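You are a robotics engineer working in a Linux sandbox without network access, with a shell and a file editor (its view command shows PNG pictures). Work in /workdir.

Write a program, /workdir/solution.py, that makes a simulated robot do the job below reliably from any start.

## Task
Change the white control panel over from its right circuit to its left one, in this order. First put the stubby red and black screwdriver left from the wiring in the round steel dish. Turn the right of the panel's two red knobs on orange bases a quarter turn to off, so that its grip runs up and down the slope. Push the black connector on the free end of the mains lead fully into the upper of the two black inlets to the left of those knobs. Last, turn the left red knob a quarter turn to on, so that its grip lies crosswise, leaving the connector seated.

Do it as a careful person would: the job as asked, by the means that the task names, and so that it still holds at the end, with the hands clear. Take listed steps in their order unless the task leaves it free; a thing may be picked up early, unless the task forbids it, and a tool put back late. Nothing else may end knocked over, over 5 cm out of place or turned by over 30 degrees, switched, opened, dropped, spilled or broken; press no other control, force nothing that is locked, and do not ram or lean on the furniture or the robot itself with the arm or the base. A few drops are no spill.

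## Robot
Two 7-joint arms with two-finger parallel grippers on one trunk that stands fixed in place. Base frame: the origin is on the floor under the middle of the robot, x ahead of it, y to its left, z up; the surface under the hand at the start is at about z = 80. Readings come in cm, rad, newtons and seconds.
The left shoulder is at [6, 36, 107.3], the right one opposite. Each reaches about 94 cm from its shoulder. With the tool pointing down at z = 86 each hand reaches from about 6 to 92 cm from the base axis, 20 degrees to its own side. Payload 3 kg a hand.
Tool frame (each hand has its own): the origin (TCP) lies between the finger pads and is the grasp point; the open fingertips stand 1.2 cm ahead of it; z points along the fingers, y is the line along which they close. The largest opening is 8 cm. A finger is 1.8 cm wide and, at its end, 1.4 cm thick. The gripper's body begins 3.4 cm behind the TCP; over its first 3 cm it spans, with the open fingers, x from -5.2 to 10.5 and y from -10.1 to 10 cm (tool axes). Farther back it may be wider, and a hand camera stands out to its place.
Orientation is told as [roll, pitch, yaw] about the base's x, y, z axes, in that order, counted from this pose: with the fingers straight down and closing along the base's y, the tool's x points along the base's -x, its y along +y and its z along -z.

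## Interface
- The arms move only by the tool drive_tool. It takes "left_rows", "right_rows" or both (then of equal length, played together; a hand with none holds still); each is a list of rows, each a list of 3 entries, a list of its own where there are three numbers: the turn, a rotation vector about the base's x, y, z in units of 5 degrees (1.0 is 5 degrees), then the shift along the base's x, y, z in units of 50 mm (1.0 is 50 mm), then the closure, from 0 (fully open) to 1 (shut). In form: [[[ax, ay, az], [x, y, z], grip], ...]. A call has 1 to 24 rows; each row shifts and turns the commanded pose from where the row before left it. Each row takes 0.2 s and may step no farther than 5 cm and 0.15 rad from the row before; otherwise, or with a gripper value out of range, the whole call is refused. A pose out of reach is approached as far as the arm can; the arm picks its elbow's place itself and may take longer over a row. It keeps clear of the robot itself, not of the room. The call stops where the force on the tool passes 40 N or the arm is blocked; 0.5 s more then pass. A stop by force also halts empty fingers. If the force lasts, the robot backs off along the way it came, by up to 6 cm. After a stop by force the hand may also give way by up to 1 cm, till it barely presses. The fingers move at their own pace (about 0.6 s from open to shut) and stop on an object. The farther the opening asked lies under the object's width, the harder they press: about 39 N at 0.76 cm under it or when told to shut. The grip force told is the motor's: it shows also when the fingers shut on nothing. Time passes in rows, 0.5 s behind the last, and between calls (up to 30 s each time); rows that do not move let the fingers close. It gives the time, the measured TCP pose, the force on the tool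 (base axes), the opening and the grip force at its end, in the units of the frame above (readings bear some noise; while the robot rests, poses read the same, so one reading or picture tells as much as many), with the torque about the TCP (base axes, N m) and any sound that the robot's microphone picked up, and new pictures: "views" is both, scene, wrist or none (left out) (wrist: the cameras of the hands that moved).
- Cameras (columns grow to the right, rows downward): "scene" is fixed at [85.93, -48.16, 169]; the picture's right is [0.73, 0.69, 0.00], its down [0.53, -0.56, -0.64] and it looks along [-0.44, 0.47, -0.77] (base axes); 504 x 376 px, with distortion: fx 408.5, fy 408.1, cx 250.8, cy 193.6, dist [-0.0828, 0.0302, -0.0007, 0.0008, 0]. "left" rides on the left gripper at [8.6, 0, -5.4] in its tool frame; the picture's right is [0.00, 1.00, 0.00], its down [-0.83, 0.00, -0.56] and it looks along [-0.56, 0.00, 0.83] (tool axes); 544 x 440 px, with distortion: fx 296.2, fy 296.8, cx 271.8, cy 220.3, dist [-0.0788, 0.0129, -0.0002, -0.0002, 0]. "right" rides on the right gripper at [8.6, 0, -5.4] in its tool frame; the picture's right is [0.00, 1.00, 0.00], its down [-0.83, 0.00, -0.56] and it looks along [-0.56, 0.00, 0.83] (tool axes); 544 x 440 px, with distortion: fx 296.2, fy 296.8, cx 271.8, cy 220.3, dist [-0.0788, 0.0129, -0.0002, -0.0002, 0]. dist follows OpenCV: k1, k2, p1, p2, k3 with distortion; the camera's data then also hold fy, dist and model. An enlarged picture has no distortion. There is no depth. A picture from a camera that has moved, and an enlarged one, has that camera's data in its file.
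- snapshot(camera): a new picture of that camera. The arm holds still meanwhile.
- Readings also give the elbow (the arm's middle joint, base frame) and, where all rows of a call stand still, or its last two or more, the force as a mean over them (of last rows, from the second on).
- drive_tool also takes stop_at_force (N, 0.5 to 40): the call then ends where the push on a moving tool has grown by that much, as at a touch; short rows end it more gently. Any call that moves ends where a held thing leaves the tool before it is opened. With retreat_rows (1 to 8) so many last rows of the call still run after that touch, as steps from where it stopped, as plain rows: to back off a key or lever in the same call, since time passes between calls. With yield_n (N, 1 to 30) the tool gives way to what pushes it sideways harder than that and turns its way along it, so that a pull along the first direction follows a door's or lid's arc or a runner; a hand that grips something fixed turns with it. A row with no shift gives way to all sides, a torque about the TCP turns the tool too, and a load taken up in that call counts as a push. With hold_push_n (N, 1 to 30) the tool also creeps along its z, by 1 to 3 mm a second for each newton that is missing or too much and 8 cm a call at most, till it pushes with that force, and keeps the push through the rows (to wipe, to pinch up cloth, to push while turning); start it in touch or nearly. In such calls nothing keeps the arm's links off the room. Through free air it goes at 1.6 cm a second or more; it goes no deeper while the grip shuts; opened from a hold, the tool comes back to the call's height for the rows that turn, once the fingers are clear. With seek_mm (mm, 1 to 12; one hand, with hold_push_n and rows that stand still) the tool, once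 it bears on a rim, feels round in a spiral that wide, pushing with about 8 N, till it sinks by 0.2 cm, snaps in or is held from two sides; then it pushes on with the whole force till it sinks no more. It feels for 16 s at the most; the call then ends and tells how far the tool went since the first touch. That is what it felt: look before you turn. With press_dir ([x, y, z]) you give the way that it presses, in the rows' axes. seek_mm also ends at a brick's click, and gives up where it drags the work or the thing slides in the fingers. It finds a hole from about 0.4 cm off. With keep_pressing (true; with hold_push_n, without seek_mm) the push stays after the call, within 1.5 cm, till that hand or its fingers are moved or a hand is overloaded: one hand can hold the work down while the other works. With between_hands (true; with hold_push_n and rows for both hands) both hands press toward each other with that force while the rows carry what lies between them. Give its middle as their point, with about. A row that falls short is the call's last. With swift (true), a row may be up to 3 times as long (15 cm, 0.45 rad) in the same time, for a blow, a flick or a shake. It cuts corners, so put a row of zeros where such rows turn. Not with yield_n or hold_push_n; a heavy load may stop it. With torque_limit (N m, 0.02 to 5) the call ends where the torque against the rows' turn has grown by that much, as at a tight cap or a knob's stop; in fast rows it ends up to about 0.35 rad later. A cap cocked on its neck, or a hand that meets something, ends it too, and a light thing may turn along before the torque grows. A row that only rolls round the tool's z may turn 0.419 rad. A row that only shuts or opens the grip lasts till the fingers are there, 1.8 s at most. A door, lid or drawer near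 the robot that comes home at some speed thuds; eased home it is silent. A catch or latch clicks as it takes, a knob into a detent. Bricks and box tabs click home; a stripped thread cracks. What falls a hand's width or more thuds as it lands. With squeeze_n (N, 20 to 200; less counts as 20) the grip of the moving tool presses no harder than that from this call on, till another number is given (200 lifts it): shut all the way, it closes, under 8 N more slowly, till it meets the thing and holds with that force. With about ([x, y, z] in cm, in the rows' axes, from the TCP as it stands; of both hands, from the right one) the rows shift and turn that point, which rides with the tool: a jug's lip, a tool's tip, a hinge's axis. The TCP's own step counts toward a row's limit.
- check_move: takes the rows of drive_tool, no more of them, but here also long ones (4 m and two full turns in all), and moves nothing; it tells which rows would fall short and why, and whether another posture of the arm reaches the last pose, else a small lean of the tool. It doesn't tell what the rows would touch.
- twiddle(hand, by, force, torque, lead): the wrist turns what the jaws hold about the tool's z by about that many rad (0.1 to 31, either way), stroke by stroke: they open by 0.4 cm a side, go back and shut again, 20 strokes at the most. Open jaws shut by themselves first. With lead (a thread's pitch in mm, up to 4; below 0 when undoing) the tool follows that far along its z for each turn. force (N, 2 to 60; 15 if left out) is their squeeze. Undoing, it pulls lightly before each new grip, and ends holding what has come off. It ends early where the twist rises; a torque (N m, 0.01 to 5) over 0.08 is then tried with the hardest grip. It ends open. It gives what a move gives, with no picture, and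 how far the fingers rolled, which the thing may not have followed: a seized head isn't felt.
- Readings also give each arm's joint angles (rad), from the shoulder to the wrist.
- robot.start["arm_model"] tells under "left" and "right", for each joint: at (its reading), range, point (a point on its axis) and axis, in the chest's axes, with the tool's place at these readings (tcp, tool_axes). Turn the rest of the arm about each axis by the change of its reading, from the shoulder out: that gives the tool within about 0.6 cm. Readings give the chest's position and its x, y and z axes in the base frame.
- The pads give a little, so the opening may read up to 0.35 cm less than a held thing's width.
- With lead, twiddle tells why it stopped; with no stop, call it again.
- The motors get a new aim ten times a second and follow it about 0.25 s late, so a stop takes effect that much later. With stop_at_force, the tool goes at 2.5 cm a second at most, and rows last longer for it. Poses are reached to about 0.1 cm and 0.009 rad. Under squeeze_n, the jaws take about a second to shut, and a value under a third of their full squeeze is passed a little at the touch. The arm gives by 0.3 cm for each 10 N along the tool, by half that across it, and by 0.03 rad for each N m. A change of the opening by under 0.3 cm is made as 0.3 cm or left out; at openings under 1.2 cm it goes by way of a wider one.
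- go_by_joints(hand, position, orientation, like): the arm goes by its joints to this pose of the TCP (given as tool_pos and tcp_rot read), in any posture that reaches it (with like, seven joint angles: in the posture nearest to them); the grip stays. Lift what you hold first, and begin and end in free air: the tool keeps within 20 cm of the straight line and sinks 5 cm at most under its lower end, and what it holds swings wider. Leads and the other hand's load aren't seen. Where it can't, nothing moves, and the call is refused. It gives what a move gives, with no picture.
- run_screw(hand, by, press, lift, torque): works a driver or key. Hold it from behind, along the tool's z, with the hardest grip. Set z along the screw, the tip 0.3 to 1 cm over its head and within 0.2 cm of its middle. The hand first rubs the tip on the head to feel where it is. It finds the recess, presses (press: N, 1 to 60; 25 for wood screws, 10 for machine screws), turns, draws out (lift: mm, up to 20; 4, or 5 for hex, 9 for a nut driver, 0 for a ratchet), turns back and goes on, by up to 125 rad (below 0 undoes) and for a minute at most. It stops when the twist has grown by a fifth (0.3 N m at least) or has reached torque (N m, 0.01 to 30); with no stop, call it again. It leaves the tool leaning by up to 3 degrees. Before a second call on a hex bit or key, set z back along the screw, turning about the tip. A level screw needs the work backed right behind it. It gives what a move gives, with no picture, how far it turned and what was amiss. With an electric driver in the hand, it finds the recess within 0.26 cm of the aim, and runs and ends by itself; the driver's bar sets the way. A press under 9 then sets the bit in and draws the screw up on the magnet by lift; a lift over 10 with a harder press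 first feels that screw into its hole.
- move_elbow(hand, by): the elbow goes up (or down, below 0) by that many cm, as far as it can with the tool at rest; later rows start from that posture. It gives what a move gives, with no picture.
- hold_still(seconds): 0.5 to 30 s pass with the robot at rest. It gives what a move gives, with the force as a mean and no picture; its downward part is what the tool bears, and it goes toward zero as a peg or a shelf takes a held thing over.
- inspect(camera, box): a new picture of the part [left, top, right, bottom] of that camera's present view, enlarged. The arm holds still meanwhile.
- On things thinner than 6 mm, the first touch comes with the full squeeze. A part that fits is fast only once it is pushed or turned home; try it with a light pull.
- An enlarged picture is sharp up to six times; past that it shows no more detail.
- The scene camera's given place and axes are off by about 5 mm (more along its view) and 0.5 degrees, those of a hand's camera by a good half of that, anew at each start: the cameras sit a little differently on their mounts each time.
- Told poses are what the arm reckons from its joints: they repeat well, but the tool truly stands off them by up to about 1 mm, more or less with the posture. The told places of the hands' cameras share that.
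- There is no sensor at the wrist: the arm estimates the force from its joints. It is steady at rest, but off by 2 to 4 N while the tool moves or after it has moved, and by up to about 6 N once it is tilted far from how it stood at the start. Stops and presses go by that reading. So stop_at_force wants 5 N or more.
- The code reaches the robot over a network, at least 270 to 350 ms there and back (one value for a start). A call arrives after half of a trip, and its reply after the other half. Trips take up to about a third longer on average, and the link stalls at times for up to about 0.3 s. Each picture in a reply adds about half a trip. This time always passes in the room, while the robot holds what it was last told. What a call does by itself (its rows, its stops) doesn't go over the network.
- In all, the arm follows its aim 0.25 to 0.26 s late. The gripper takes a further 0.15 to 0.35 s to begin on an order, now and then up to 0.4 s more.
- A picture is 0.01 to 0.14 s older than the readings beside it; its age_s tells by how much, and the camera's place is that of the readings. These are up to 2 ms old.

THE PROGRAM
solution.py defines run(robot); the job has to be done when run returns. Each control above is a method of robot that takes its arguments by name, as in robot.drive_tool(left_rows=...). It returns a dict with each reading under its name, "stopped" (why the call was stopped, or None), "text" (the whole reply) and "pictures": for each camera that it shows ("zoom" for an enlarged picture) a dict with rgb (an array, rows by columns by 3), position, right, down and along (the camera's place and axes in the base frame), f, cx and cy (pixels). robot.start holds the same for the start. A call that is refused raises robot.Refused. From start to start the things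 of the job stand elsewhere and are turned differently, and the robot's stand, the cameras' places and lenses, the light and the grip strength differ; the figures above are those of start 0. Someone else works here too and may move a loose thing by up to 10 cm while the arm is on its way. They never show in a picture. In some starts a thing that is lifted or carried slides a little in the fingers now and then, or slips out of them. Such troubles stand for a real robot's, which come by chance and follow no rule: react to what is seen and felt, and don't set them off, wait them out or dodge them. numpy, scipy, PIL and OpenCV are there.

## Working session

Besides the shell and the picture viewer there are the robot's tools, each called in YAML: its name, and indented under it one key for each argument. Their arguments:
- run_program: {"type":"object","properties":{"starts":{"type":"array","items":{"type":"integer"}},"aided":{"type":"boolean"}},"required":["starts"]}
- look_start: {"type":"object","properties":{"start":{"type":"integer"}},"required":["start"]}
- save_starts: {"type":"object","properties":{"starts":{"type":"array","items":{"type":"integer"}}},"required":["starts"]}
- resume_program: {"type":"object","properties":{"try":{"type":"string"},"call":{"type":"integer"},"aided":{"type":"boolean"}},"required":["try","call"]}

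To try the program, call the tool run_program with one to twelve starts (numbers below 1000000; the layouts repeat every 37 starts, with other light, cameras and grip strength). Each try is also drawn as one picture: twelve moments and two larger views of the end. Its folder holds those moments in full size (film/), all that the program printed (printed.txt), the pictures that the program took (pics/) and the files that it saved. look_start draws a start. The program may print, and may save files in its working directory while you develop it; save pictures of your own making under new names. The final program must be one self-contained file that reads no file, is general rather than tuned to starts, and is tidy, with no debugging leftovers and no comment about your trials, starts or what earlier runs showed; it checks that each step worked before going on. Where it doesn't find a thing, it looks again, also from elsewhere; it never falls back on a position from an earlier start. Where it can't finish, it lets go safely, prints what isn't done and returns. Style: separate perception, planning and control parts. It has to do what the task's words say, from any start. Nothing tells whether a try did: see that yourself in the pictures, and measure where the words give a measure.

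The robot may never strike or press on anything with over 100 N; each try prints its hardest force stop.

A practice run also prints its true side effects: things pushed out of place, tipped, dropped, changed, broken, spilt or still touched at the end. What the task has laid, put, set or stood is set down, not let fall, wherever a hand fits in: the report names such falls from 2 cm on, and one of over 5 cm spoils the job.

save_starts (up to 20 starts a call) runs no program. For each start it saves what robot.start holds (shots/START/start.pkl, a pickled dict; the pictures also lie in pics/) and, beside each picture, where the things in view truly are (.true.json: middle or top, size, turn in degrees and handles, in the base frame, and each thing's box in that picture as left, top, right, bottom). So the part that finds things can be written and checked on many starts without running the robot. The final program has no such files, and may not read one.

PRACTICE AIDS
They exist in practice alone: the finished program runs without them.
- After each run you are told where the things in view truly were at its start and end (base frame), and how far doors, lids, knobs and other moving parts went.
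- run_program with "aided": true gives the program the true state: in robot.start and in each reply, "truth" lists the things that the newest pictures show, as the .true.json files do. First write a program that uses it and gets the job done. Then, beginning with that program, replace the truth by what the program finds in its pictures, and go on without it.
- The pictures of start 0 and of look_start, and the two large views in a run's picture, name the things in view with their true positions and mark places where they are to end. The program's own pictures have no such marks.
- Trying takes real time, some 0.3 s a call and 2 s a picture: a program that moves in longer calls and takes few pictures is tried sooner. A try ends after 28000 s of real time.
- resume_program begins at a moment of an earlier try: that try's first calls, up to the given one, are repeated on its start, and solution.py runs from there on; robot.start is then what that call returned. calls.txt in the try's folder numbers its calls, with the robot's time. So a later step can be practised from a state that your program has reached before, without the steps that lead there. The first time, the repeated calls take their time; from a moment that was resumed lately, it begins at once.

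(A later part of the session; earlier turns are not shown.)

run_program:
  starts: [0,2]
  aided: true

```text
start 0: the program crashed; ended at 0 s after 0 calls; force stops 0; side effects: none; picture: runs/014_start0/film.png
truly, at the start (base frame, cm): stubby screwdriver middle [24.4, -9.1, 81.6], turned 99.0 degrees; steel parts dish middle [28.9, -32.8, 82.1], turned 91.0 degrees; right isolator knob middle [74.1, -22.6, 100.6], turned to 90.0 degrees (shut 0.0, open 90.0); mains lead connector middle [47.8, 24.4, 81.0], turned 0.0 degrees; upper power inlet middle [77.4, -4.9, 99.6], turned -90.0 degrees; left isolator knob middle [74.0, -14.3, 100.6], turned to 0.0 degrees (shut 0.0, open 90.0); first selector knob middle [80.0, 3.6, 105.3], turned to 0.0 degrees (shut 0.0, open 45.0); first breaker switch middle [85.2, 4.4, 109.5], turned to -0.0 degrees (shut 0.0, open 76.0); second breaker switch middle [85.2, 2.6, 109.5], turned to -0.0 degrees (shut 0.0, open 76.0); third breaker switch middle [85.2, 0.8, 109.5], turned to -0.0 degrees (shut 0.0, open 76.0); fourth breaker switch middle [85.2, -1.0, 109.5], turned to -0.0 degrees (shut 0.0, open 76.0); second selector knob middle [80.0, -3.1, 105.3], turned to 0.0 degrees (shut 0.0, open 45.0); fifth breaker switch middle [85.2, -2.8, 109.5], turned to -0.0 degrees (shut 0.0, open 76.0); sixth breaker switch middle [85.2, -4.6, 109.5], turned to -0.0 degrees (shut 0.0, open 76.0); seventh breaker switch middle [85.2, -6.4, 109.5], turned to -0.0 degrees (shut 0.0, open 76.0); fifth selector knob middle [80.0, -23.2, 105.3], turned to 0.0 degrees (shut 0.0, open 45.0)
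truly, at the end (base frame, cm): stubby screwdriver middle [24.4, -9.1, 81.6], turned 99.0 degrees; steel parts dish middle [28.9, -32.8, 82.1], turned 91.0 degrees; right isolator knob middle [74.1, -22.6, 100.6], turned to 90.0 degrees (shut 0.0, open 90.0); mains lead connector middle [47.8, 24.4, 81.0], turned 0.0 degrees; upper power inlet middle [77.4, -4.9, 99.6], turned -90.0 degrees; left isolator knob middle [74.0, -14.3, 100.6], turned to 0.0 degrees (shut 0.0, open 90.0); first selector knob middle [80.0, 3.6, 105.3], turned to 0.0 degrees (shut 0.0, open 45.0); first breaker switch middle [85.2, 4.4, 109.5], turned to -0.0 degrees (shut 0.0, open 76.0); second breaker switch middle [85.2, 2.6, 109.5], turned to -0.0 degrees (shut 0.0, open 76.0); third breaker switch middle [85.2, 0.8, 109.5], turned to -0.0 degrees (shut 0.0, open 76.0); fourth breaker switch middle [85.2, -1.0, 109.5], turned to -0.0 degrees (shut 0.0, open 76.0); second selector knob middle [80.0, -3.1, 105.3], turned to 0.0 degrees (shut 0.0, open 45.0); fifth breaker switch middle [85.2, -2.8, 109.5], turned to -0.0 degrees (shut 0.0, open 76.0); sixth breaker switch middle [85.2, -4.6, 109.5], turned to -0.0 degrees (shut 0.0, open 76.0); seventh breaker switch middle [85.2, -6.4, 109.5], turned to -0.0 degrees (shut 0.0, open 76.0); fifth selector knob middle [80.0, -23.2, 105.3], turned to 0.0 degrees (shut 0.0, open 45.0)
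truly, parts that move: right isolator knob turns from 0 (shut) to 90 (open) degrees: 90 at the start, 90 to 90 on the way, 90 at the end; left isolator knob turns from 0 (shut) to 90 (open) degrees: 0 at the start, 0 to 0 on the way, 0 at the end; first selector knob turns from 0 (shut) to 45 (open) degrees: 0 at the start, 0 to 0 on the way, 0 at the end; first breaker switch turns from 0 (shut) to 76 (open) degrees: -0 at the start, -0 to -0 on the way, -0 at the end; second breaker switch turns from 0 (shut) to 76 (open) degrees: -0 at the start, -0 to -0 on the way, -0 at the end; third breaker switch turns from 0 (shut) to 76 (open) degrees: -0 at the start, -0 to -0 on the way, -0 at the end; fourth breaker switch turns from 0 (shut) to 76 (open) degrees: -0 at the start, -0 to -0 on the way, -0 at the end; second selector knob turns from 0 (shut) to 45 (open) degrees: 0 at the start, 0 to 0 on the way, 0 at the end
Traceback (most recent call last):
  File "solution.py", line 1356, in run
    try: _run(robot)
         ~~~~^^^^^^^
  File "solution.py", line 1289, in run
    while steps and job.persist(steps[0][1]):
                    ~~~~~~~~~~~^^^^^^^^^^^^^
  File "solution.py", line 1274, in persist
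    step()
    ~~~~^^
  File "solution.py", line 1084, in prepare
    self.find_panel()
    ~~~~~~~~~~~~~~~^^
  File "solution.py", line 1064, in find_panel
    self.planner.panel = find_panel(self.body.view_of(camera, picture))
                         ~~~~~~~~~~^^^^^^^^^^^^^^^^^^^^^^^^^^^^^^^^^^^^
  File "solution.py", line 1343, in outer
    truth = str(_TRUTH[v][1])
                ~~~~~~^^^
KeyError: 'upper power inlet'

start 2: the program crashed; ended at 0 s after 0 calls; force stops 0; side effects: none; picture: runs/014_start2/film.png
truly, at the start (base frame, cm): stubby screwdriver middle [40.8, 5.5, 81.6], turned -71.0 degrees; steel parts dish middle [34.4, -21.5, 82.1], turned -27.0 degrees; right isolator knob middle [79.1, -12.6, 100.6], turned to 90.0 degrees (shut 0.0, open 90.0); mains lead connector middle [52.8, 34.4, 81.0], turned 0.0 degrees; upper power inlet middle [82.4, 5.1, 99.6], turned -90.0 degrees; left isolator knob middle [79.0, -4.3, 100.6], turned to 0.0 degrees (shut 0.0, open 90.0); fifth selector knob middle [85.0, -13.2, 105.3], turned to 0.0 degrees (shut 0.0, open 45.0); fourth selector knob middle [85.0, -6.5, 105.3], turned to 0.0 degrees (shut 0.0, open 45.0); steel armature plate middle [73.6, -5.1, 92.0], turned -90.0 degrees; first selector knob middle [85.0, 13.6, 105.3], turned to 0.0 degrees (shut 0.0, open 45.0); earth leakage switch middle [90.2, -7.5, 109.5], turned to -0.0 degrees (shut 0.0, open 76.0); third selector knob middle [85.0, 0.2, 105.3], turned to 0.0 degrees (shut 0.0, open 45.0); twelfth breaker switch middle [90.2, -5.4, 109.5], turned to -0.0 degrees (shut 0.0, open 76.0); supply changeover knob middle [81.0, -22.1, 90.5], turned to -45.0 degrees (shut -45.0, open 45.0); first breaker switch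 middle [90.2, 14.4, 109.5], turned to -0.0 degrees (shut 0.0, open 76.0); eleventh breaker switch middle [90.2, -3.6, 109.5], turned to -0.0 degrees (shut 0.0, open 76.0)
truly, at the end (base frame, cm): stubby screwdriver middle [40.8, 5.5, 81.6], turned -71.0 degrees; steel parts dish middle [34.4, -21.5, 82.1], turned -27.0 degrees; right isolator knob middle [79.1, -12.6, 100.6], turned to 90.0 degrees (shut 0.0, open 90.0); mains lead connector middle [52.8, 34.4, 81.0], turned 0.0 degrees; upper power inlet middle [82.4, 5.1, 99.6], turned -90.0 degrees; left isolator knob middle [79.0, -4.3, 100.6], turned to 0.0 degrees (shut 0.0, open 90.0); fifth selector knob middle [85.0, -13.2, 105.3], turned to 0.0 degrees (shut 0.0, open 45.0); fourth selector knob middle [85.0, -6.5, 105.3], turned to 0.0 degrees (shut 0.0, open 45.0); steel armature plate middle [73.6, -5.1, 92.0], turned -90.0 degrees; first selector knob middle [85.0, 13.6, 105.3], turned to 0.0 degrees (shut 0.0, open 45.0); earth leakage switch middle [90.2, -7.5, 109.5], turned to -0.0 degrees (shut 0.0, open 76.0); third selector knob middle [85.0, 0.2, 105.3], turned to 0.0 degrees (shut 0.0, open 45.0); twelfth breaker switch middle [90.2, -5.4, 109.5], turned to -0.0 degrees (shut 0.0, open 76.0); supply changeover knob middle [81.0, -22.1, 90.5], turned to -45.0 degrees (shut -45.0, open 45.0); first breaker switch middle [90.2, 14.4, 109.5], turned to -0.0 degrees (shut 0.0, open 76.0); eleventh breaker switch middle [90.2, -3.6, 109.5], turned to -0.0 degrees (shut 0.0, open 76.0)
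truly, parts that move: right isolator knob turns from 0 (shut) to 90 (open) degrees: 90 at the start, 90 to 90 on the way, 90 at the end; left isolator knob turns from 0 (shut) to 90 (open) degrees: 0 at the start, 0 to 0 on the way, 0 at the end; fifth selector knob turns from 0 (shut) to 45 (open) degrees: 0 at the start, 0 to 0 on the way, 0 at the end; fourth selector knob turns from 0 (shut) to 45 (open) degrees: 0 at the start, 0 to 0 on the way, 0 at the end; first selector knob turns from 0 (shut) to 45 (open) degrees: 0 at the start, 0 to 0 on the way, 0 at the end; earth leakage switch turns from 0 (shut) to 76 (open) degrees: -0 at the start, -0 to -0 on the way, -0 at the end; third selector knob turns from 0 (shut) to 45 (open) degrees: 0 at the start, 0 to 0 on the way, 0 at the end; twelfth breaker switch turns from 0 (shut) to 76 (open) degrees: -0 at the start, -0 to -0 on the way, -0 at the end
Traceback (most recent call last):
  File "solution.py", line 1356, in run
    try: _run(robot)
         ~~~~^^^^^^^
  File "solution.py", line 1289, in run
    while steps and job.persist(steps[0][1]):
                    ~~~~~~~~~~~^^^^^^^^^^^^^
  File "solution.py", line 1274, in persist
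    step()
    ~~~~^^
  File "solution.py", line 1084, in prepare
    self.find_panel()
    ~~~~~~~~~~~~~~~^^
  File "solution.py", line 1064, in find_panel
    self.planner.panel = find_panel(self.body.view_of(camera, picture))
                         ~~~~~~~~~~^^^^^^^^^^^^^^^^^^^^^^^^^^^^^^^^^^^^
  File "solution.py", line 1343, in outer
    truth = str(_TRUTH[v][1])
                ~~~~~~^^^
KeyError: 'upper power inlet'
```

```bash
cd /workdir && cat build.sh && cat dev/tail.py && wc -l src/*.py && ls runs
```

```text
#!/bin/bash
# ./build.sh dev|final
cd /workdir
cat src/[a-y]_*.py > solution.py
if [ "$1" = dev ]; then
python - <<'P' >> solution.py
import re
names=re.findall(r'^def (\w+)\(',open('/workdir/src/d_finders.py').read(),re.M)
print('\nWATCHED =',[n for n in names if n not in ('within','before','lying_ways')])
P
cat dev/tail.py >> solution.py
fi
python -m py_compile solution.py && wc -l solution.py

# ======== development wrapper (not part of the final program) ========
import pickle, sys, time, traceback
np.set_printoptions(suppress=True, linewidth=200, precision=2)
_LOG = open('log.txt', 'w'); _N = [0]; _TRUTH = {}; _CLOCK = [0]
def _log(*a):
    print(f'[{_N[0]:3} {_CLOCK[0]:5.1f}]', *a, file=_LOG, flush=True)
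_print = print
def print(*a, **k):
    _print(*a, **k)
    if 'file' not in k: _log('>>>', *a)
def _head(P): return np.degrees(np.arctan2(P[1, 0], P[0, 0]))
def _short(v):
    if isinstance(v, np.ndarray) and v.shape == (4, 4):
        return f'{origin(v)} h{_head(v):.1f} p{-np.degrees(np.arcsin(v[2,0])):.1f} top{v[:3,2]}'
    return f'{v:.2f}' if isinstance(v, float) else str(v)[:80]
_call = Body.call
def _logged_call(self, control, **arguments):
    _N[0] += 1
    who = sys._getframe(1)
    while who and not isinstance(who.f_locals.get('self'), Job): who = who.f_back
    try:
        reply = _call(self, control, **arguments)
    except Setback:
        _N[0] -= 1; raise
    _CLOCK[0] = reply.get('clock', _CLOCK[0])
    t = reply.get('truth'); t = t.get('things') if isinstance(t, dict) else t
    if t and reply.get('pictures'):
        for x in t: _TRUTH[x['name']] = (_N[0], {k: v for k, v in x.items() if k in ('centre', 'yaw', 'tilt', 'now')})
    if control in ('drive_tool', 'go_by_joints'):
        h = arguments.get('hand') or ('left' if 'left_rows' in arguments else 'right')
        opts = ' '.join(f'{k}={v}' for k, v in arguments.items() if k in ('stop_at_force', 'hold_push_n', 'seek_mm', 'torque_limit'))
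        extra = [l for l in reply['text'].split('\n') if not l.startswith(('left', 'right', 'chest', 'clock', 'stopped'))]
        _log(who.f_code.co_name if who else '', control[:5], h[0], opts, np.array(reply[h + '_tool_pos']), 'F', np.array(reply[h + '_ft_force']),
             'T%.2f' % np.linalg.norm(reply[h + '_ft_torque']), 'w', reply[h + '_width'], 'STOP ' + reply['stopped'][:70] if reply['stopped'] else '', str(extra)[:200] if extra else '')
    return reply
Body.call = _logged_call
_SUP = []
_best_fit = best_fit
def best_fit(fits, *a):
    _SUP.append([(round(float(f.support), 2), f.edges) for f in sorted(fits, key=lambda f: -f.support)[:2]]); return _best_fit(fits, *a)
_KEYS = {'screwdriver': 'stubby screwdriver', 'dish': 'steel parts dish', 'connector': 'mains lead connector', 'panel': 'upper power inlet'}
def _watch(name):
    inner = globals()[name]
    def outer(*a):
        _SUP.clear(); out = inner(*a); truth = ''
        for k, v in _KEYS.items():
            if k in name and _TRUTH.get(v, (0,))[0] == _N[0]:
                truth = str(_TRUTH[v][1])
                if isinstance(out, np.ndarray): truth += f" err {origin(out @ FACE @ shift(1.05) if k == 'panel' else out) - _TRUTH[v][1]['centre']}"
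        _log('   ', name, _short(out), _SUP, truth)
        if isinstance(a[0], View):
            v = a[0]; pic = dict(rgb=v.rgb.astype(np.uint8), f=v.focal[0], fy=v.focal[1], cx=v.centre[0], cy=v.centre[1], dist=v.distortion)
            pickle.dump(dict(picture=pic, camera=v.camera, obstacles=v.obstacles, args=[x for x in a[1:] if not callable(x)], out=out, truth=dict(_TRUTH)), open(f'v{_N[0]:03}_{name}.pkl', 'wb'))
        return out
    globals()[name] = outer
for _name in WATCHED: _watch(_name)
FINDERS = {"screwdriver": find_screwdriver, "dish": find_dish, "connector": find_connector}
_run = run
def run(robot):
    t0 = time.time()
    try: _run(robot)
    except Exception: _log(traceback.format_exc()); raise
    _print('calls', _N[0], 'clock', _CLOCK[0], 'real %.0f' % (time.time() - t0))
  115 src/a_geometry.py
   91 src/b_models.py
  222 src/c_vision.py
  118 src/d_finders.py
  135 src/e_planning.py
  137 src/f_paths.py
  203 src/g_control.py
  271 src/h_job.py
 1292 total
002_start1
004_start0
005_start0
006_start0
007_start0
008_start0
009_start0
010_start0
010_start13
010_start16
010_start22
010_start4
010_start8
011_start0
012_start0
013_start0
014_start0
014_start2
```

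```bash
cd /workdir && cat src/a_geometry.py src/b_models.py src/c_vision.py
```

```text
"""Changes the control panel over from its right circuit to its left one.

Lengths are in cm and angles in degrees, joint angles excepted. A pose is a 4 x 4 matrix, in the base frame
unless it is said otherwise. The parts are: geometry, models, perception, planning, control and the job.
"""
import itertools
from collections import namedtuple
from functools import cached_property

import cv2
import numpy as np
from scipy.ndimage import gaussian_filter1d, map_coordinates
from scipy.signal import fftconvolve
from scipy.spatial.transform import Rotation

HANDS = ("left", "right")
SIDE = {"left": 1, "right": -1}
OTHER = {"left": "right", "right": "left"}


class Setback(Exception):
    """A step did not come off; it may be tried again."""


# ---------------------------------------------------------------------------------------------------------------
# Geometry
# ---------------------------------------------------------------------------------------------------------------

X, Y, Z = np.eye(3)


def unit(vector):
    vector = np.asarray(vector, float)
    return vector / np.linalg.norm(vector, axis=-1, keepdims=True)


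def make_pose(position, axes=np.eye(3)):
    """The pose, or the stack of poses, with this origin and these axes as columns."""
    position, axes = np.asarray(position, float), np.asarray(axes, float)
    pose = np.zeros(np.broadcast_shapes(position.shape[:-1], axes.shape[:-2]) + (4, 4))
    pose[..., :3, :3], pose[..., :3, 3], pose[..., 3, 3] = axes, position, 1.0
    return pose


def shift(x=0.0, y=0.0, z=0.0):
    return make_pose(np.stack(np.broadcast_arrays(x, y, z), axis=-1))


def turn(axis, degrees):
    vectors = np.multiply.outer(np.radians(degrees), axis)
    return make_pose(np.zeros(3), Rotation.from_rotvec(vectors).as_matrix())


def nudge(steps):
    """The pose, or poses, of a shift (first three numbers) and a rotation vector in degrees (last three)."""
    steps = np.asarray(steps, float)
    return make_pose(steps[..., :3], Rotation.from_rotvec(steps[..., 3:], degrees=True).as_matrix())


def facing(position, z, y):
    """The pose whose z axis is z and whose y axis is as near to y as that allows."""
    z = unit(z)
    x = unit(np.cross(y, z))
    return make_pose(position, np.column_stack([x, np.cross(z, x), z]))


def origin(pose):
    return pose[..., :3, 3]


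def inverse(pose):
    return np.linalg.inv(pose)


def apply(pose, points):
    """Points (M x 3) moved by one pose (M x 3) or by a stack of poses (... x M x 3)."""
    return np.asarray(points) @ np.swapaxes(pose[..., :3, :3], -1, -2) + pose[..., None, :3, 3]


def rotation_between(start, end):
    """The rotation vector (rad, base axes) that takes the axes of start to those of end."""
    change = end[..., :3, :3] @ np.swapaxes(start[..., :3, :3], -1, -2)
    return Rotation.from_matrix(change.reshape(-1, 3, 3)).as_rotvec().reshape(change.shape[:-1])


def gap(first, second):
    """The distance and the angle between two poses."""
    return (np.linalg.norm(origin(first) - origin(second), axis=-1),
            np.degrees(np.linalg.norm(rotation_between(first, second), axis=-1)))


def blend(start, end, share):
    """The pose that share of the way along the straight move from start to end."""
    axes = Rotation.from_rotvec(share * rotation_between(start, end)).as_matrix() @ start[..., :3, :3]
    return make_pose(origin(start) + share * (origin(end) - origin(start)), axes)


def grid(*values):
    return np.array(list(itertools.product(*values)), float)


def circle(radius, count=32):
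    angles = np.linspace(0, 2 * np.pi, count, endpoint=False)
    return radius * np.column_stack([np.cos(angles), np.sin(angles)])


def prism(section, *stations):
    """The corners of a section in y and z, repeated at each of the given x."""
    return np.array([(x, y, z) for x in stations for y, z in section], float)


def cone(*stations):
    """The corners of a solid of revolution about x, from pairs of x and radius."""
    return np.vstack([prism(circle(radius, 16), x) for x, radius in stations])

# ---------------------------------------------------------------------------------------------------------------
# Models. A model maps a tone to the convex solids (given by their corners) that show it. Marks are groups of
# points at which a tone is expected; they serve for the first, rough search.
# ---------------------------------------------------------------------------------------------------------------

TABLE = 80.0
FULL_OPENING = 8.0
CAMERA = facing((8.6, 0, -5.4), z=(-0.563, 0, 0.8264), y=(-0.8264, 0, -0.563))


def mirrored(*corners):
    """A section that is symmetric about both of its axes, from its corners in one quadrant."""
    return np.array([(a * y, b * z) for y, z in corners for a in (1, -1) for b in (1, -1)])


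def both_fingers(solids, opening):
    """Solids of one finger, with y counted from its pad's face, placed on both sides of the tool frame."""
    return [(corners + (0, opening / 2, 0)) * (1, side, 1) for corners in solids for side in (1, -1)]


def pad_model(opening):
    """The black finger pads as the hand's own camera sees them, in that camera's frame."""
    profile = ((0.9, -0.6), (0.9, 0.87), (0.44, 1.2))
    near_side = np.array([(x, y, z) for x, z in profile for y in (0, 0.9)])
    face = np.array([(sign * x, 0, z) for x, z in profile for sign in (1, -1)])
    heel = grid((-0.9, 0.9), (0, 0.83), (-0.6,))
    return {"dark": [apply(inverse(CAMERA), solid) for solid in both_fingers([near_side, face, heel], opening)]}


def finger_solids(opening):
    tip = grid((-0.9, 0.9), (0, 1.45), (-0.6, 1.1))
    shank = np.vstack([grid((-0.9, 0.9), (0.8, 1.5), (-0.6,)), grid((-1.1, 1.1), (1.0, 3.0), (-3.7, -2.4))])
    return both_fingers([tip, shank], opening)


HAND_SOLIDS = [grid((-2.1, 2.1), (-10.1, 10.1), (-10.7, -3.7)), grid((-5.2, -2), (-1.6, 1.6), (-8.4, -4.8)),
               grid((2, 11), (-1.3, 1.3), (-9.4, -5.1)), grid((-4.4, 4.4), (-4.4, 4.4), (-25, -10.7))]

# The panel's frame is level, with x away from the operator and its origin in the mouth of the upper inlet.
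# The frames on its face have x into the panel, y to the left and z up the slope.
FACE = turn(Y, 46)
MOUTH_HEIGHT = TABLE + 20.35
KNOBS = {"left": FACE @ shift(0, -9.37, -1.77), "right": FACE @ shift(0, -17.63, -1.77)}
KNOB_OFF, KNOB_ON = 0.0, 90.0
BAR_TOP = -3.3
SEAT = FACE @ shift(-1.65)
FLANGE = mirrored((2.49, 0.31), (1.38, 1.21))
KNOB_BASE = mirrored((3.24, 3.09), (3.09, 3.24))
PANEL = {
    "dark": [apply(FACE @ shift(z=z), prism(FLANGE, 0, 0.2)) for z in (0, -4)],
    "warm": [apply(knob, solid) for knob in KNOBS.values()
             for solid in (prism(KNOB_BASE, -0.4, -1.09), prism(circle(3.2), -1.09, -2.82))],
    "red": [apply(knob, prism(circle(2.92), -2.95)) for knob in KNOBS.values()],
    "cold": [apply(FACE, prism(grid((4.75, 11.73), (-12.68, -5.71)), 0.2))],
}
PANEL_MARKS = [*(("red", apply(knob, prism(circle(1.6, 6), -2.95))) for knob in KNOBS.values()),
               *(("orange", apply(knob, prism(mirrored((2.8, 2.8)), -1.09))) for knob in KNOBS.values()),
               ("black", apply(FACE, prism(grid((-1, 1), (0, -4)), 0))),
               ("pale", apply(FACE, prism(grid((4, 6), (-2, 0)), 0.2)))]

# The screwdriver's x runs toward its tip.
SCREWDRIVER_HEIGHT = TABLE + 1.65
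HANDLE = shift(-2.7)
SCREWDRIVER = {"vivid": [cone((-4.7, 0.5), (-4.45, 1.2), (-3.9, 1.72), (-2.0, 1.68), (-0.6, 1.22)),
                         cone((-0.6, 1.22), (0.1, 1.35), (0.5, 1.0))],
               "dark": [cone((3.2, 0.26), (4.3, 0.26), (4.65, 0.08))]}
SCREWDRIVER_MARKS = [("red", grid((0,), (-0.5, 0, 0.5), (1.2,))),
                     ("black", grid((-3.3, -2.4, -1.5), (-0.7, 0, 0.7), (1.5,))),
                     ("black", np.vstack([grid((-2.4,), (0,), (1.5,)), grid((3.4, 4.1), (0,), (0,))])),
                     ("not black", np.vstack([grid((-3.5, -2, -0.5), (-3, 3), (0,)), grid((3,), (-1.2, 1.2), (0,))]))]

# The dish's origin is on the table under its middle.
DISH_RADIUS, DISH_DEPTH, DISH_FLOOR = 7.42, 4.2, 1.35
RIM = np.column_stack([circle(DISH_RADIUS, 48), np.full(48, DISH_DEPTH)])
DISH = {"dark": [np.vstack([RIM, np.column_stack([circle(6.6, 48), np.zeros(48)])])]}

# The connector's x runs toward its nose and its z toward the nose's chamfered side; its origin is in its body.
BODY_WIDTH, BODY_HEIGHT, NOSE_HEIGHT, NOSE_TIP = 2.74, 1.95, 1.5, 3.25
CONNECTOR = {"dark": [
    np.vstack([prism(mirrored((1.37, 0.82), (1.22, 0.97)), -1.27, 1.4), prism(mirrored((1.22, 0.82)), -1.42, 1.55)]),
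    prism([(side * y, z) for side in (1, -1) for y, z in ((1.14, -0.75), (1.14, 0.37), (0.76, 0.75))], 1.55, NOSE_TIP),
    cone((-1.42, 0.77), (-3.25, 0.48))]}
CONNECTOR_MARKS = [("black", grid((-1, 0, 1), (-0.7, 0, 0.7), (0,))),
                   ("black", grid((2, 2.7), (-0.5, 0.5), (0,))),
                   ("black", grid((-2, -2.7, -3.4), (0,), (0,))),
                   ("not black", np.vstack([grid((-1, 1, 3), (-2.6, 2.6), (0,)), grid((-3.4,), (-1.5, 1.5), (0,)),
                                            grid((4.6,), (-1, 1), (0,))]))]

# The three slots in the nose's face show which way up the connector is.
SLOTTED_CONNECTOR = {**CONNECTOR, "hollow": [prism(mirrored((0.175, 0.275)) + middle, NOSE_TIP)
                                             for middle in ((-0.7, -0.21), (0.7, -0.21), (0, 0.23))]}
# ---------------------------------------------------------------------------------------------------------------
# Perception: pictures and model fitting
# ---------------------------------------------------------------------------------------------------------------

Outline = namedtuple("Outline", "points normals tones")
Fit = namedtuple("Fit", "pose support edges")


def ramp(values, low, high):
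    return np.clip((values - low) / (high - low), 0.0, 1.0)


class View:
    """A picture, the pose of its camera (x right, y down, z along) and the solids that may hide things in it."""

    def __init__(self, picture, camera, obstacles=()):
        self.rgb = np.asarray(picture["rgb"], np.float32)
        self.shape = self.rgb.shape[:2]
        self.camera, self.obstacles = camera, obstacles
        self.focal = np.array([picture["f"], picture.get("fy", picture["f"])])
        self.centre = np.array([picture["cx"], picture["cy"]])
        self.distortion = np.array(picture.get("dist", np.zeros(5)), float)

    def project(self, points):
        """The pixels of base-frame points; those outside the lens's field land far off the picture."""
        local = (points - origin(self.camera)) @ self.camera[:3, :3]
        x, y = np.moveaxis(np.clip(local[..., :2] / np.maximum(local[..., 2:], 1e-3), -20, 20), -1, 0)
        k1, k2, p1, p2, k3 = self.distortion
        r2 = np.minimum(x * x + y * y, 2.5)
        radial = 1 + r2 * (k1 + r2 * (k2 + r2 * k3))
        bent = np.stack([x * radial + 2 * p1 * x * y + p2 * (r2 + 2 * x * x),
                         y * radial + 2 * p2 * x * y + p1 * (r2 + 2 * y * y)], axis=-1)
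        return bent * self.focal + self.centre

    def on_level(self, pixels, height):
        """Where the rays through these pixels meet a level plane; rays that miss it are left out."""
        flat = ((np.asarray(pixels, float) - self.centre) / self.focal).reshape(-1, 1, 2)
        flat = cv2.undistortPoints(flat, np.eye(3), self.distortion).reshape(-1, 2)
        rays = np.column_stack([flat, np.ones(len(flat))]) @ self.camera[:3, :3].T
        rays = rays[rays[:, 2] < -0.1]
        return origin(self.camera) + rays * (height - self.camera[2, 3]) / rays[:, 2:]

    def pixels_per_cm(self, point):
        return self.focal[0] / np.linalg.norm(point - origin(self.camera))

    def cover(self, solids):
        """The mask of convex solids, each given by its corners in the base frame."""
        mask = np.zeros(self.shape, np.uint8)
        for corners in solids:
            ahead = corners[(corners - origin(self.camera)) @ self.camera[:3, 2] > 0.5]
            if len(ahead) >= 3:
                cv2.fillConvexPoly(mask, cv2.convexHull(np.round(self.project(ahead)).astype(np.int32)), 1)
        return mask

    @cached_property
    def clear(self):
        """The mask of what no obstacle hides."""
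        return 1 - cv2.dilate(self.cover(self.obstacles), np.ones((5, 5), np.uint8))

    @cached_property
    def tones(self):
        """Maps of how dark and how coloured each pixel is, free of the camera's exposure and colour cast."""
        rgb = cv2.GaussianBlur(self.rgb, (0, 0), 0.7)
        samples = rgb[::3, ::3].reshape(-1, 3)
        weakest = samples.min(axis=1)
        rgb = rgb / (np.median(samples[weakest >= np.percentile(weakest, 70)], axis=0) + 1.0)
        red, green, blue = np.moveaxis(rgb, -1, 0)
        redness = (red - green) / (red + green + 0.1)
        yellowness = ramp((green - blue) / (green + blue + 0.1), 0.15, 0.35)
        warmth = (red - blue) / (red + blue + 0.1)
        black = (1 - ramp(rgb.max(axis=-1), 0.4, 0.62)) * self.clear
        return {"dark": 1 - rgb.max(axis=-1),
                "hollow": -0.4 * np.log(rgb.max(axis=-1) + 0.08),
                "vivid": 1 - rgb.min(axis=-1),
                "warm": warmth,
                "cold": -2 * warmth * ramp(blue, 0.4, 0.7),
                "red": ramp(redness, 0.12, 0.3) * (1 - yellowness),
                "orange": ramp(warmth, 0.25, 0.45) * yellowness,
                "pale": ramp(rgb.min(axis=-1), 0.35, 0.55),
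                "black": black,
                "not black": 1 - black}

    def read(self, image, pixels):
        """The image's values at the nearest pixels; zero off the picture."""
        columns, rows = np.moveaxis(np.round(pixels).astype(int), -1, 0)
        inside = (columns >= 0) & (columns < self.shape[1]) & (rows >= 0) & (rows < self.shape[0])
        return image[np.where(inside, rows, 0), np.where(inside, columns, 0)] * inside

    def outline(self, model, pose, spacing=4.0):
        """The visible outline of a model: points in the model's frame, outward picture normals and tones."""
        points, normals, tones = [], [], []
        for tone, solids in model.items():
            union = self.cover([apply(pose, corners) for corners in solids])
            for corners in solids:
                pixels = self.project(apply(pose, corners))
                ring = cv2.convexHull(pixels.astype(np.float32), returnPoints=False).ravel()
                ring = np.append(ring, ring[0])
                sides = np.diff(pixels[ring], axis=0)
                way = np.append(0, np.cumsum(np.linalg.norm(sides, axis=1)))
                stops = np.arange(spacing / 2, min(way[-1], 4000), spacing)
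                along = unit(sides[np.searchsorted(way, stops) - 1])
                rim = np.column_stack([np.interp(stops, way, values) for values in corners[ring].T])
                outward = along[:, ::-1] * (1, -1)
                beyond = self.project(apply(pose, rim)) + 2.5 * outward
                seen = (self.read(self.clear, beyond) > 0) & (self.read(union, beyond) == 0)
                points.append(rim[seen])
                normals.append(outward[seen])
                tones += [tone] * seen.sum()
        return Outline(np.vstack(points), np.vstack(normals), np.array(tones))

    def edges(self, outline, pixels, reach):
        """How far out along each normal the outline's tone falls off, and how sharply it does."""
        offsets = np.arange(-reach - 3, reach + 3.1, 0.5)
        probes = pixels[:, None] + offsets[:, None] * outline.normals[:, None]
        profiles = np.zeros(probes.shape[:2])
        for tone in set(outline.tones):
            rows = outline.tones == tone
            profiles[rows] = map_coordinates(self.tones[tone], probes[rows].T[::-1], order=1, mode="nearest").T
        falls = -gaussian_filter1d(profiles, 2.0, axis=1, order=1) * 2 * self.read(self.clear, probes)
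        peaks = (falls[:, 1:-1] >= falls[:, :-2]) & (falls[:, 1:-1] > falls[:, 2:])
        nearness = np.exp(-0.5 * (offsets[1:-1] / reach) ** 2) * (np.abs(offsets[1:-1]) <= reach)
        merit = falls[:, 1:-1] * peaks * nearness
        best, rows = merit.argmax(axis=1) + 1, np.arange(len(pixels))
        before, peak, after = (falls[rows, best + step] for step in (-1, 0, 1))
        fraction = np.clip(0.5 * (before - after) / np.minimum(before - 2 * peak + after, -1e-9), -1, 1)
        return offsets[best] + 0.5 * fraction, peak * (merit.max(axis=1) > 0)


def fit_outline(views, model, pose, spread, reach, slack=0.03):
    """Moves a model until its outline lies on the edges in the views.

    spread tells how far the pose may be off along and about each of the model's axes; edges are sought within
    reach (cm) at first. slack (cm) is how well the model matches the thing. The support is the share of the
    visible outline that ends up on an edge.
    """
    spread, steps, start = np.asarray(spread, float), np.zeros(6), pose
    support = edges = 0
    for narrowing in (1.0, 1.0, 0.7, 0.5, 0.35, 0.25, 0.15, 0.1):
        slopes, misses, weights, hits = [np.diag(1 / spread)], [-steps / spread], [np.ones(6)], [[]]
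        for view in views:
            outline = view.outline(model, pose)
            if not len(outline.points):
                continue
            scale = view.pixels_per_cm(apply(pose, outline.points).mean(axis=0))
            window = np.ceil(np.clip(max(reach * narrowing, 3 * slack) * scale, 3, 40))
            pixels = view.project(apply(pose, outline.points))
            offsets, sharpness = view.edges(outline, pixels, window)
            moved = view.project(apply(start @ nudge(steps + 0.01 * np.eye(6)), outline.points))
            noise = max(0.7, slack * scale)
            slopes.append(np.einsum("kmi,mi->mk", moved - pixels, outline.normals) / 0.01 / noise)
            misses.append(offsets / noise)
            weights.append(0.2 * ramp(sharpness, 0.01, 0.05) / (1 + (offsets / max(noise, window / 3)) ** 2) ** 2)
            hits.append((sharpness > 0.015) & (np.abs(offsets) < 2 * noise))
        slope, miss, weight, hit = (np.concatenate(part) for part in (slopes, misses, weights, hits))
        steps = steps + np.linalg.solve(slope.T * weight @ slope, slope.T * weight @ miss)
        pose, support, edges = start @ nudge(steps), hit.sum() / max(len(hit), 1), len(hit)
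    return Fit(pose, support, edges)


def contrast(view, model, pose, poses, band):
    """How far the tones just inside the outline exceed those just outside it (1 at most), at each of the poses.

    The outline is the one seen at pose, so the poses should be turned much like it.
    """
    outline = view.outline(model, pose, spacing=6.0)
    if not len(outline.points):
        return np.zeros(len(poses))
    pixels = view.project(apply(poses, outline.points))
    step = band * view.pixels_per_cm(apply(pose, outline.points).mean(axis=0)) * outline.normals
    total = np.zeros(len(poses))
    for tone in set(outline.tones):
        rows = outline.tones == tone
        inner, outer = pixels[:, rows] - step[rows], pixels[:, rows] + step[rows]
        excess = view.read(view.tones[tone], inner) - view.read(view.tones[tone], outer)
        total += (np.clip(excess / 0.3, -1, 1) * view.read(view.clear, inner) * view.read(view.clear, outer)).sum(axis=1)
    return total / len(outline.points)


def fit_near(view, model, pose, spread):
    """Fits a model that may be off by twice the spread: first roughly, over a grid, then by its outline."""
    ranges = [np.linspace(-2, 2, 9) * size if size > least else (0,) for size, least in zip(spread, [0.2] * 3 + [2] * 3)]
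    guesses = pose @ nudge(grid(*ranges))
    guess = guesses[contrast(view, model, pose, guesses, 0.25).argmax()]
    return max((fit_outline([view], model, start, spread, 0.4) for start in (guess, pose)), key=lambda fit: fit.support)


def leaders(poses, scores, count):
    """The best few poses that differ clearly from each other."""
    poses, chosen = poses[np.argsort(-scores)[:3000]], []
    while len(poses) and len(chosen) < count:
        chosen.append(poses[0])
        distance, angle = gap(poses, poses[0])
        poses = poses[(distance > 2) | (angle > 15)]
    return chosen


def scan(view, marks, height, headings, least, region):
    """The likeliest level poses of a thing at that height; its first mark tells where to try it."""
    tone, points = marks[0]
    anchor = points.mean(axis=0)
    rows, columns = np.nonzero(view.tones[tone] > 0.6)
    if not len(rows):
        return []
    spots = view.on_level(np.column_stack([columns, rows]), height + anchor[2])
    spots = np.unique(np.round(spots[region(spots), :2] / 0.5), axis=0) * 0.5
    spots = shift(*spots.T, height + anchor[2])
    around = view.project(apply(spots, np.column_stack([circle(4.5, 12), np.zeros(12)])))
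    spots = spots[(view.read(view.tones[tone], around) > 0.6).mean(axis=1) < 0.4]
    poses = (spots[:, None] @ turn(Z, headings) @ shift(*-anchor)).reshape(-1, 4, 4)
    scores = np.ones(len(poses))
    for tone, points in marks:
        scores = scores * view.read(view.tones[tone], view.project(apply(poses, points))).mean(axis=1)
        poses, scores = poses[scores > least], scores[scores > least]
    return leaders(poses, scores, 8)


def best_fit(fits, least_support, least_edges=15):
    """The pose of the best supported fit, or None where none is good enough."""
    fits = [fit for fit in fits if fit.support >= least_support and fit.edges >= least_edges]
    return max(fits, key=lambda fit: fit.support).pose if fits else None
```

```bash
cd /workdir && cat src/d_finders.py
```

```text
# ---------------------------------------------------------------------------------------------------------------
# Perception: the things of the job. Each function returns None where it does not see its thing.
# ---------------------------------------------------------------------------------------------------------------

ALL_HEADINGS = np.arange(0, 360, 10)


def within(pose, radius):
    """A region: tells which points lie no farther than that from the pose, seen from above."""
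    return lambda points: np.linalg.norm(points[:, :2] - origin(pose)[:2], axis=1) < radius


def before(panel):
    """The region of the table between the robot and the panel."""
    return lambda points: (points[:, 0] > 15) & (apply(inverse(panel), points)[:, 0] < -12)


def find_mount(pictures):
    """The true pose of a hand's camera in the tool frame, from the pads of the fully open fingers."""
    views, model, level = [View(picture, np.eye(4)) for picture in pictures], pad_model(FULL_OPENING), np.eye(4)
    offsets = np.arange(-0.8, 0.81, 0.1)
    guesses = make_pose(grid(offsets, offsets, offsets[::2]))
    guess = guesses[sum(contrast(view, model, level, guesses, 0.12) for view in views).argmax()]
    pads = best_fit([fit_outline(views, model, guess, [0.3] * 6, 0.2)], 0.55)
    return None if pads is None else CAMERA @ inverse(pads)


def find_panel(view):
    guesses = scan(view, PANEL_MARKS, MOUTH_HEIGHT, np.arange(-45, 46, 5), 0.05, within(shift(60, 0), 70))[:3]
    return best_fit([fit_outline([view], PANEL, guess, (1, 1, 0.3, 0.05, 0.05, 4), 1.0) for guess in guesses], 0.6, 60)


def refine_panel(view, panel, doubt, turn_doubt):
    spread = (doubt, doubt, doubt, 0.05, 0.05, turn_doubt)
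    return best_fit([fit_outline([view], PANEL, panel, spread, doubt)], 0.6, 60)


def knob_angle(view, knob):
    """How far a knob's grip is turned clockwise from running up the slope, by the run of its edges."""
    steps = np.arange(-2.2, 2.21, 0.05)
    y, z = np.meshgrid(steps, steps, indexing="ij")
    pixels = view.project(apply(knob, np.stack([np.full(y.shape, BAR_TOP), y, z], axis=-1)))
    inside = (np.hypot(y, z) < 1.5) & (view.read(view.clear, pixels) > 0)
    patch = cv2.GaussianBlur(cv2.remap(view.rgb, pixels.astype(np.float32), None, cv2.INTER_LINEAR), (0, 0), 1.5)
    across, along = np.gradient(np.sqrt(patch.sum(axis=-1)))
    doubled = ((across + 1j * along)[inside]) ** 2
    if inside.sum() < 1500 or abs(doubled.sum()) < 0.6 * np.abs(doubled).sum():
        return None
    return (np.degrees(np.angle(doubled.sum())) / 2 + 45) % 180 - 45


def find_screwdriver(view, region):
    guesses = scan(view, SCREWDRIVER_MARKS, SCREWDRIVER_HEIGHT, ALL_HEADINGS, 0.1, region)
    spread = (0.5, 0.5, 0.1, 0.1, 1, 10)
    return best_fit([fit_outline([view], SCREWDRIVER, guess, spread, 0.8, 0.06) for guess in guesses], 0.65)


def find_dish(view, region):
    """The dish, from a ring of edges in the picture as it would look from straight above."""
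    cell, span = 0.25, np.arange(-200, 200)
    spots = origin(view.camera) * (1, 1, 0) + grid(span * cell, span * cell, (TABLE + DISH_DEPTH,))
    pixels = view.project(spots).reshape(len(span), len(span), 2)
    along_x, along_y = np.gradient(cv2.GaussianBlur(view.read(view.tones["dark"], pixels), (0, 0), 1.0))
    slopes = (along_x + 1j * along_y) * cv2.erode(view.read(view.clear, pixels), np.ones((7, 7), np.uint8))
    around = cell * (span[165:236, None] + 1j * span[165:236])
    ring = np.exp(-0.5 * ((np.abs(around) - DISH_RADIUS) / 0.2) ** 2 - 2j * np.angle(around))
    scores = fftconvolve(slopes ** 2 / (np.abs(slopes) ** 2 + 0.03 ** 2), ring / np.abs(ring).sum(), "same").real.ravel()
    likely = (scores > 0.15) & region(spots)
    guesses = leaders(make_pose(spots[likely] - (0, 0, DISH_DEPTH)), scores[likely], 3)
    spread = (0.5, 0.5, 0.05, 0.1, 0.1, 0.1)
    return best_fit([fit_outline([view], DISH, guess, spread, 0.5, 0.12) for guess in guesses], 0.55, 50)


def screwdriver_is_in(view, dish):
    """Whether the screwdriver's red parts show inside the dish's rim."""
    steps = np.arange(-DISH_RADIUS, DISH_RADIUS, 0.1)
    points = grid(steps, steps, (DISH_DEPTH,))
    points = points[np.hypot(points[:, 0], points[:, 1]) < DISH_RADIUS - 0.3]
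    return 0.01 * (view.read(view.tones["red"], view.project(apply(dish, points))) > 0.8).sum() > 0.7


def lying_ways(level):
    """The four poses in which the connector can lie at a level pose's place and heading."""
    x, y = level[:2, 3]
    return [shift(x, y, TABLE + (BODY_WIDTH if roll % 180 else BODY_HEIGHT) / 2) @ make_pose((0, 0, 0), level[:3, :3])
            @ turn(X, roll) for roll in (0, 90, 180, 270)]


def find_connector(view, region):
    """The connector's place and heading on the table, as a level pose."""
    guesses = scan(view, CONNECTOR_MARKS, TABLE + 1.1, ALL_HEADINGS, 0.5, region)
    return best_fit([fit_near(view, CONNECTOR, guess, (0.5, 0.5, 0.2, 1, 1, 6)) for guess in guesses], 0.7)


def find_lying_connector(view, level):
    """The connector's whole pose near a level one, from a close view of its nose."""
    spreads = [(0.5, 0.5, 0.15, 1, 1.5, 5), (0.5, 0.15, 0.5, 1, 5, 1.5)] * 2
    return best_fit([fit_near(view, SLOTTED_CONNECTOR, way, spread) for way, spread in zip(lying_ways(level), spreads)], 0.6)


def find_held_connector(view, expected, tool):
    """The connector's pose between the pads of a tool, in which it may have slid or pivoted."""
    if abs(tool[:3, 1] @ expected[:3, 1]) > 0.7:
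        spread = (0.5, 0.15, 0.5, 1, 10, 1)
    else:
        spread = (0.5, 0.5, 0.15, 1, 1, 10)
    return best_fit([fit_near(view, CONNECTOR, expected, spread)], 0.6)


def connector_standoff(view, panel):
    """How far the connector stands out from its seat in the upper inlet."""
    seat = panel @ SEAT
    found = best_fit([fit_near(view, CONNECTOR, seat, (0.7, 0.03, 0.03, 0.5, 1, 1))], 0.5)
    return None if found is None else -(inverse(seat) @ found)[0, 3]


FINDERS = {"screwdriver": find_screwdriver, "dish": find_dish, "connector": find_connector}
```

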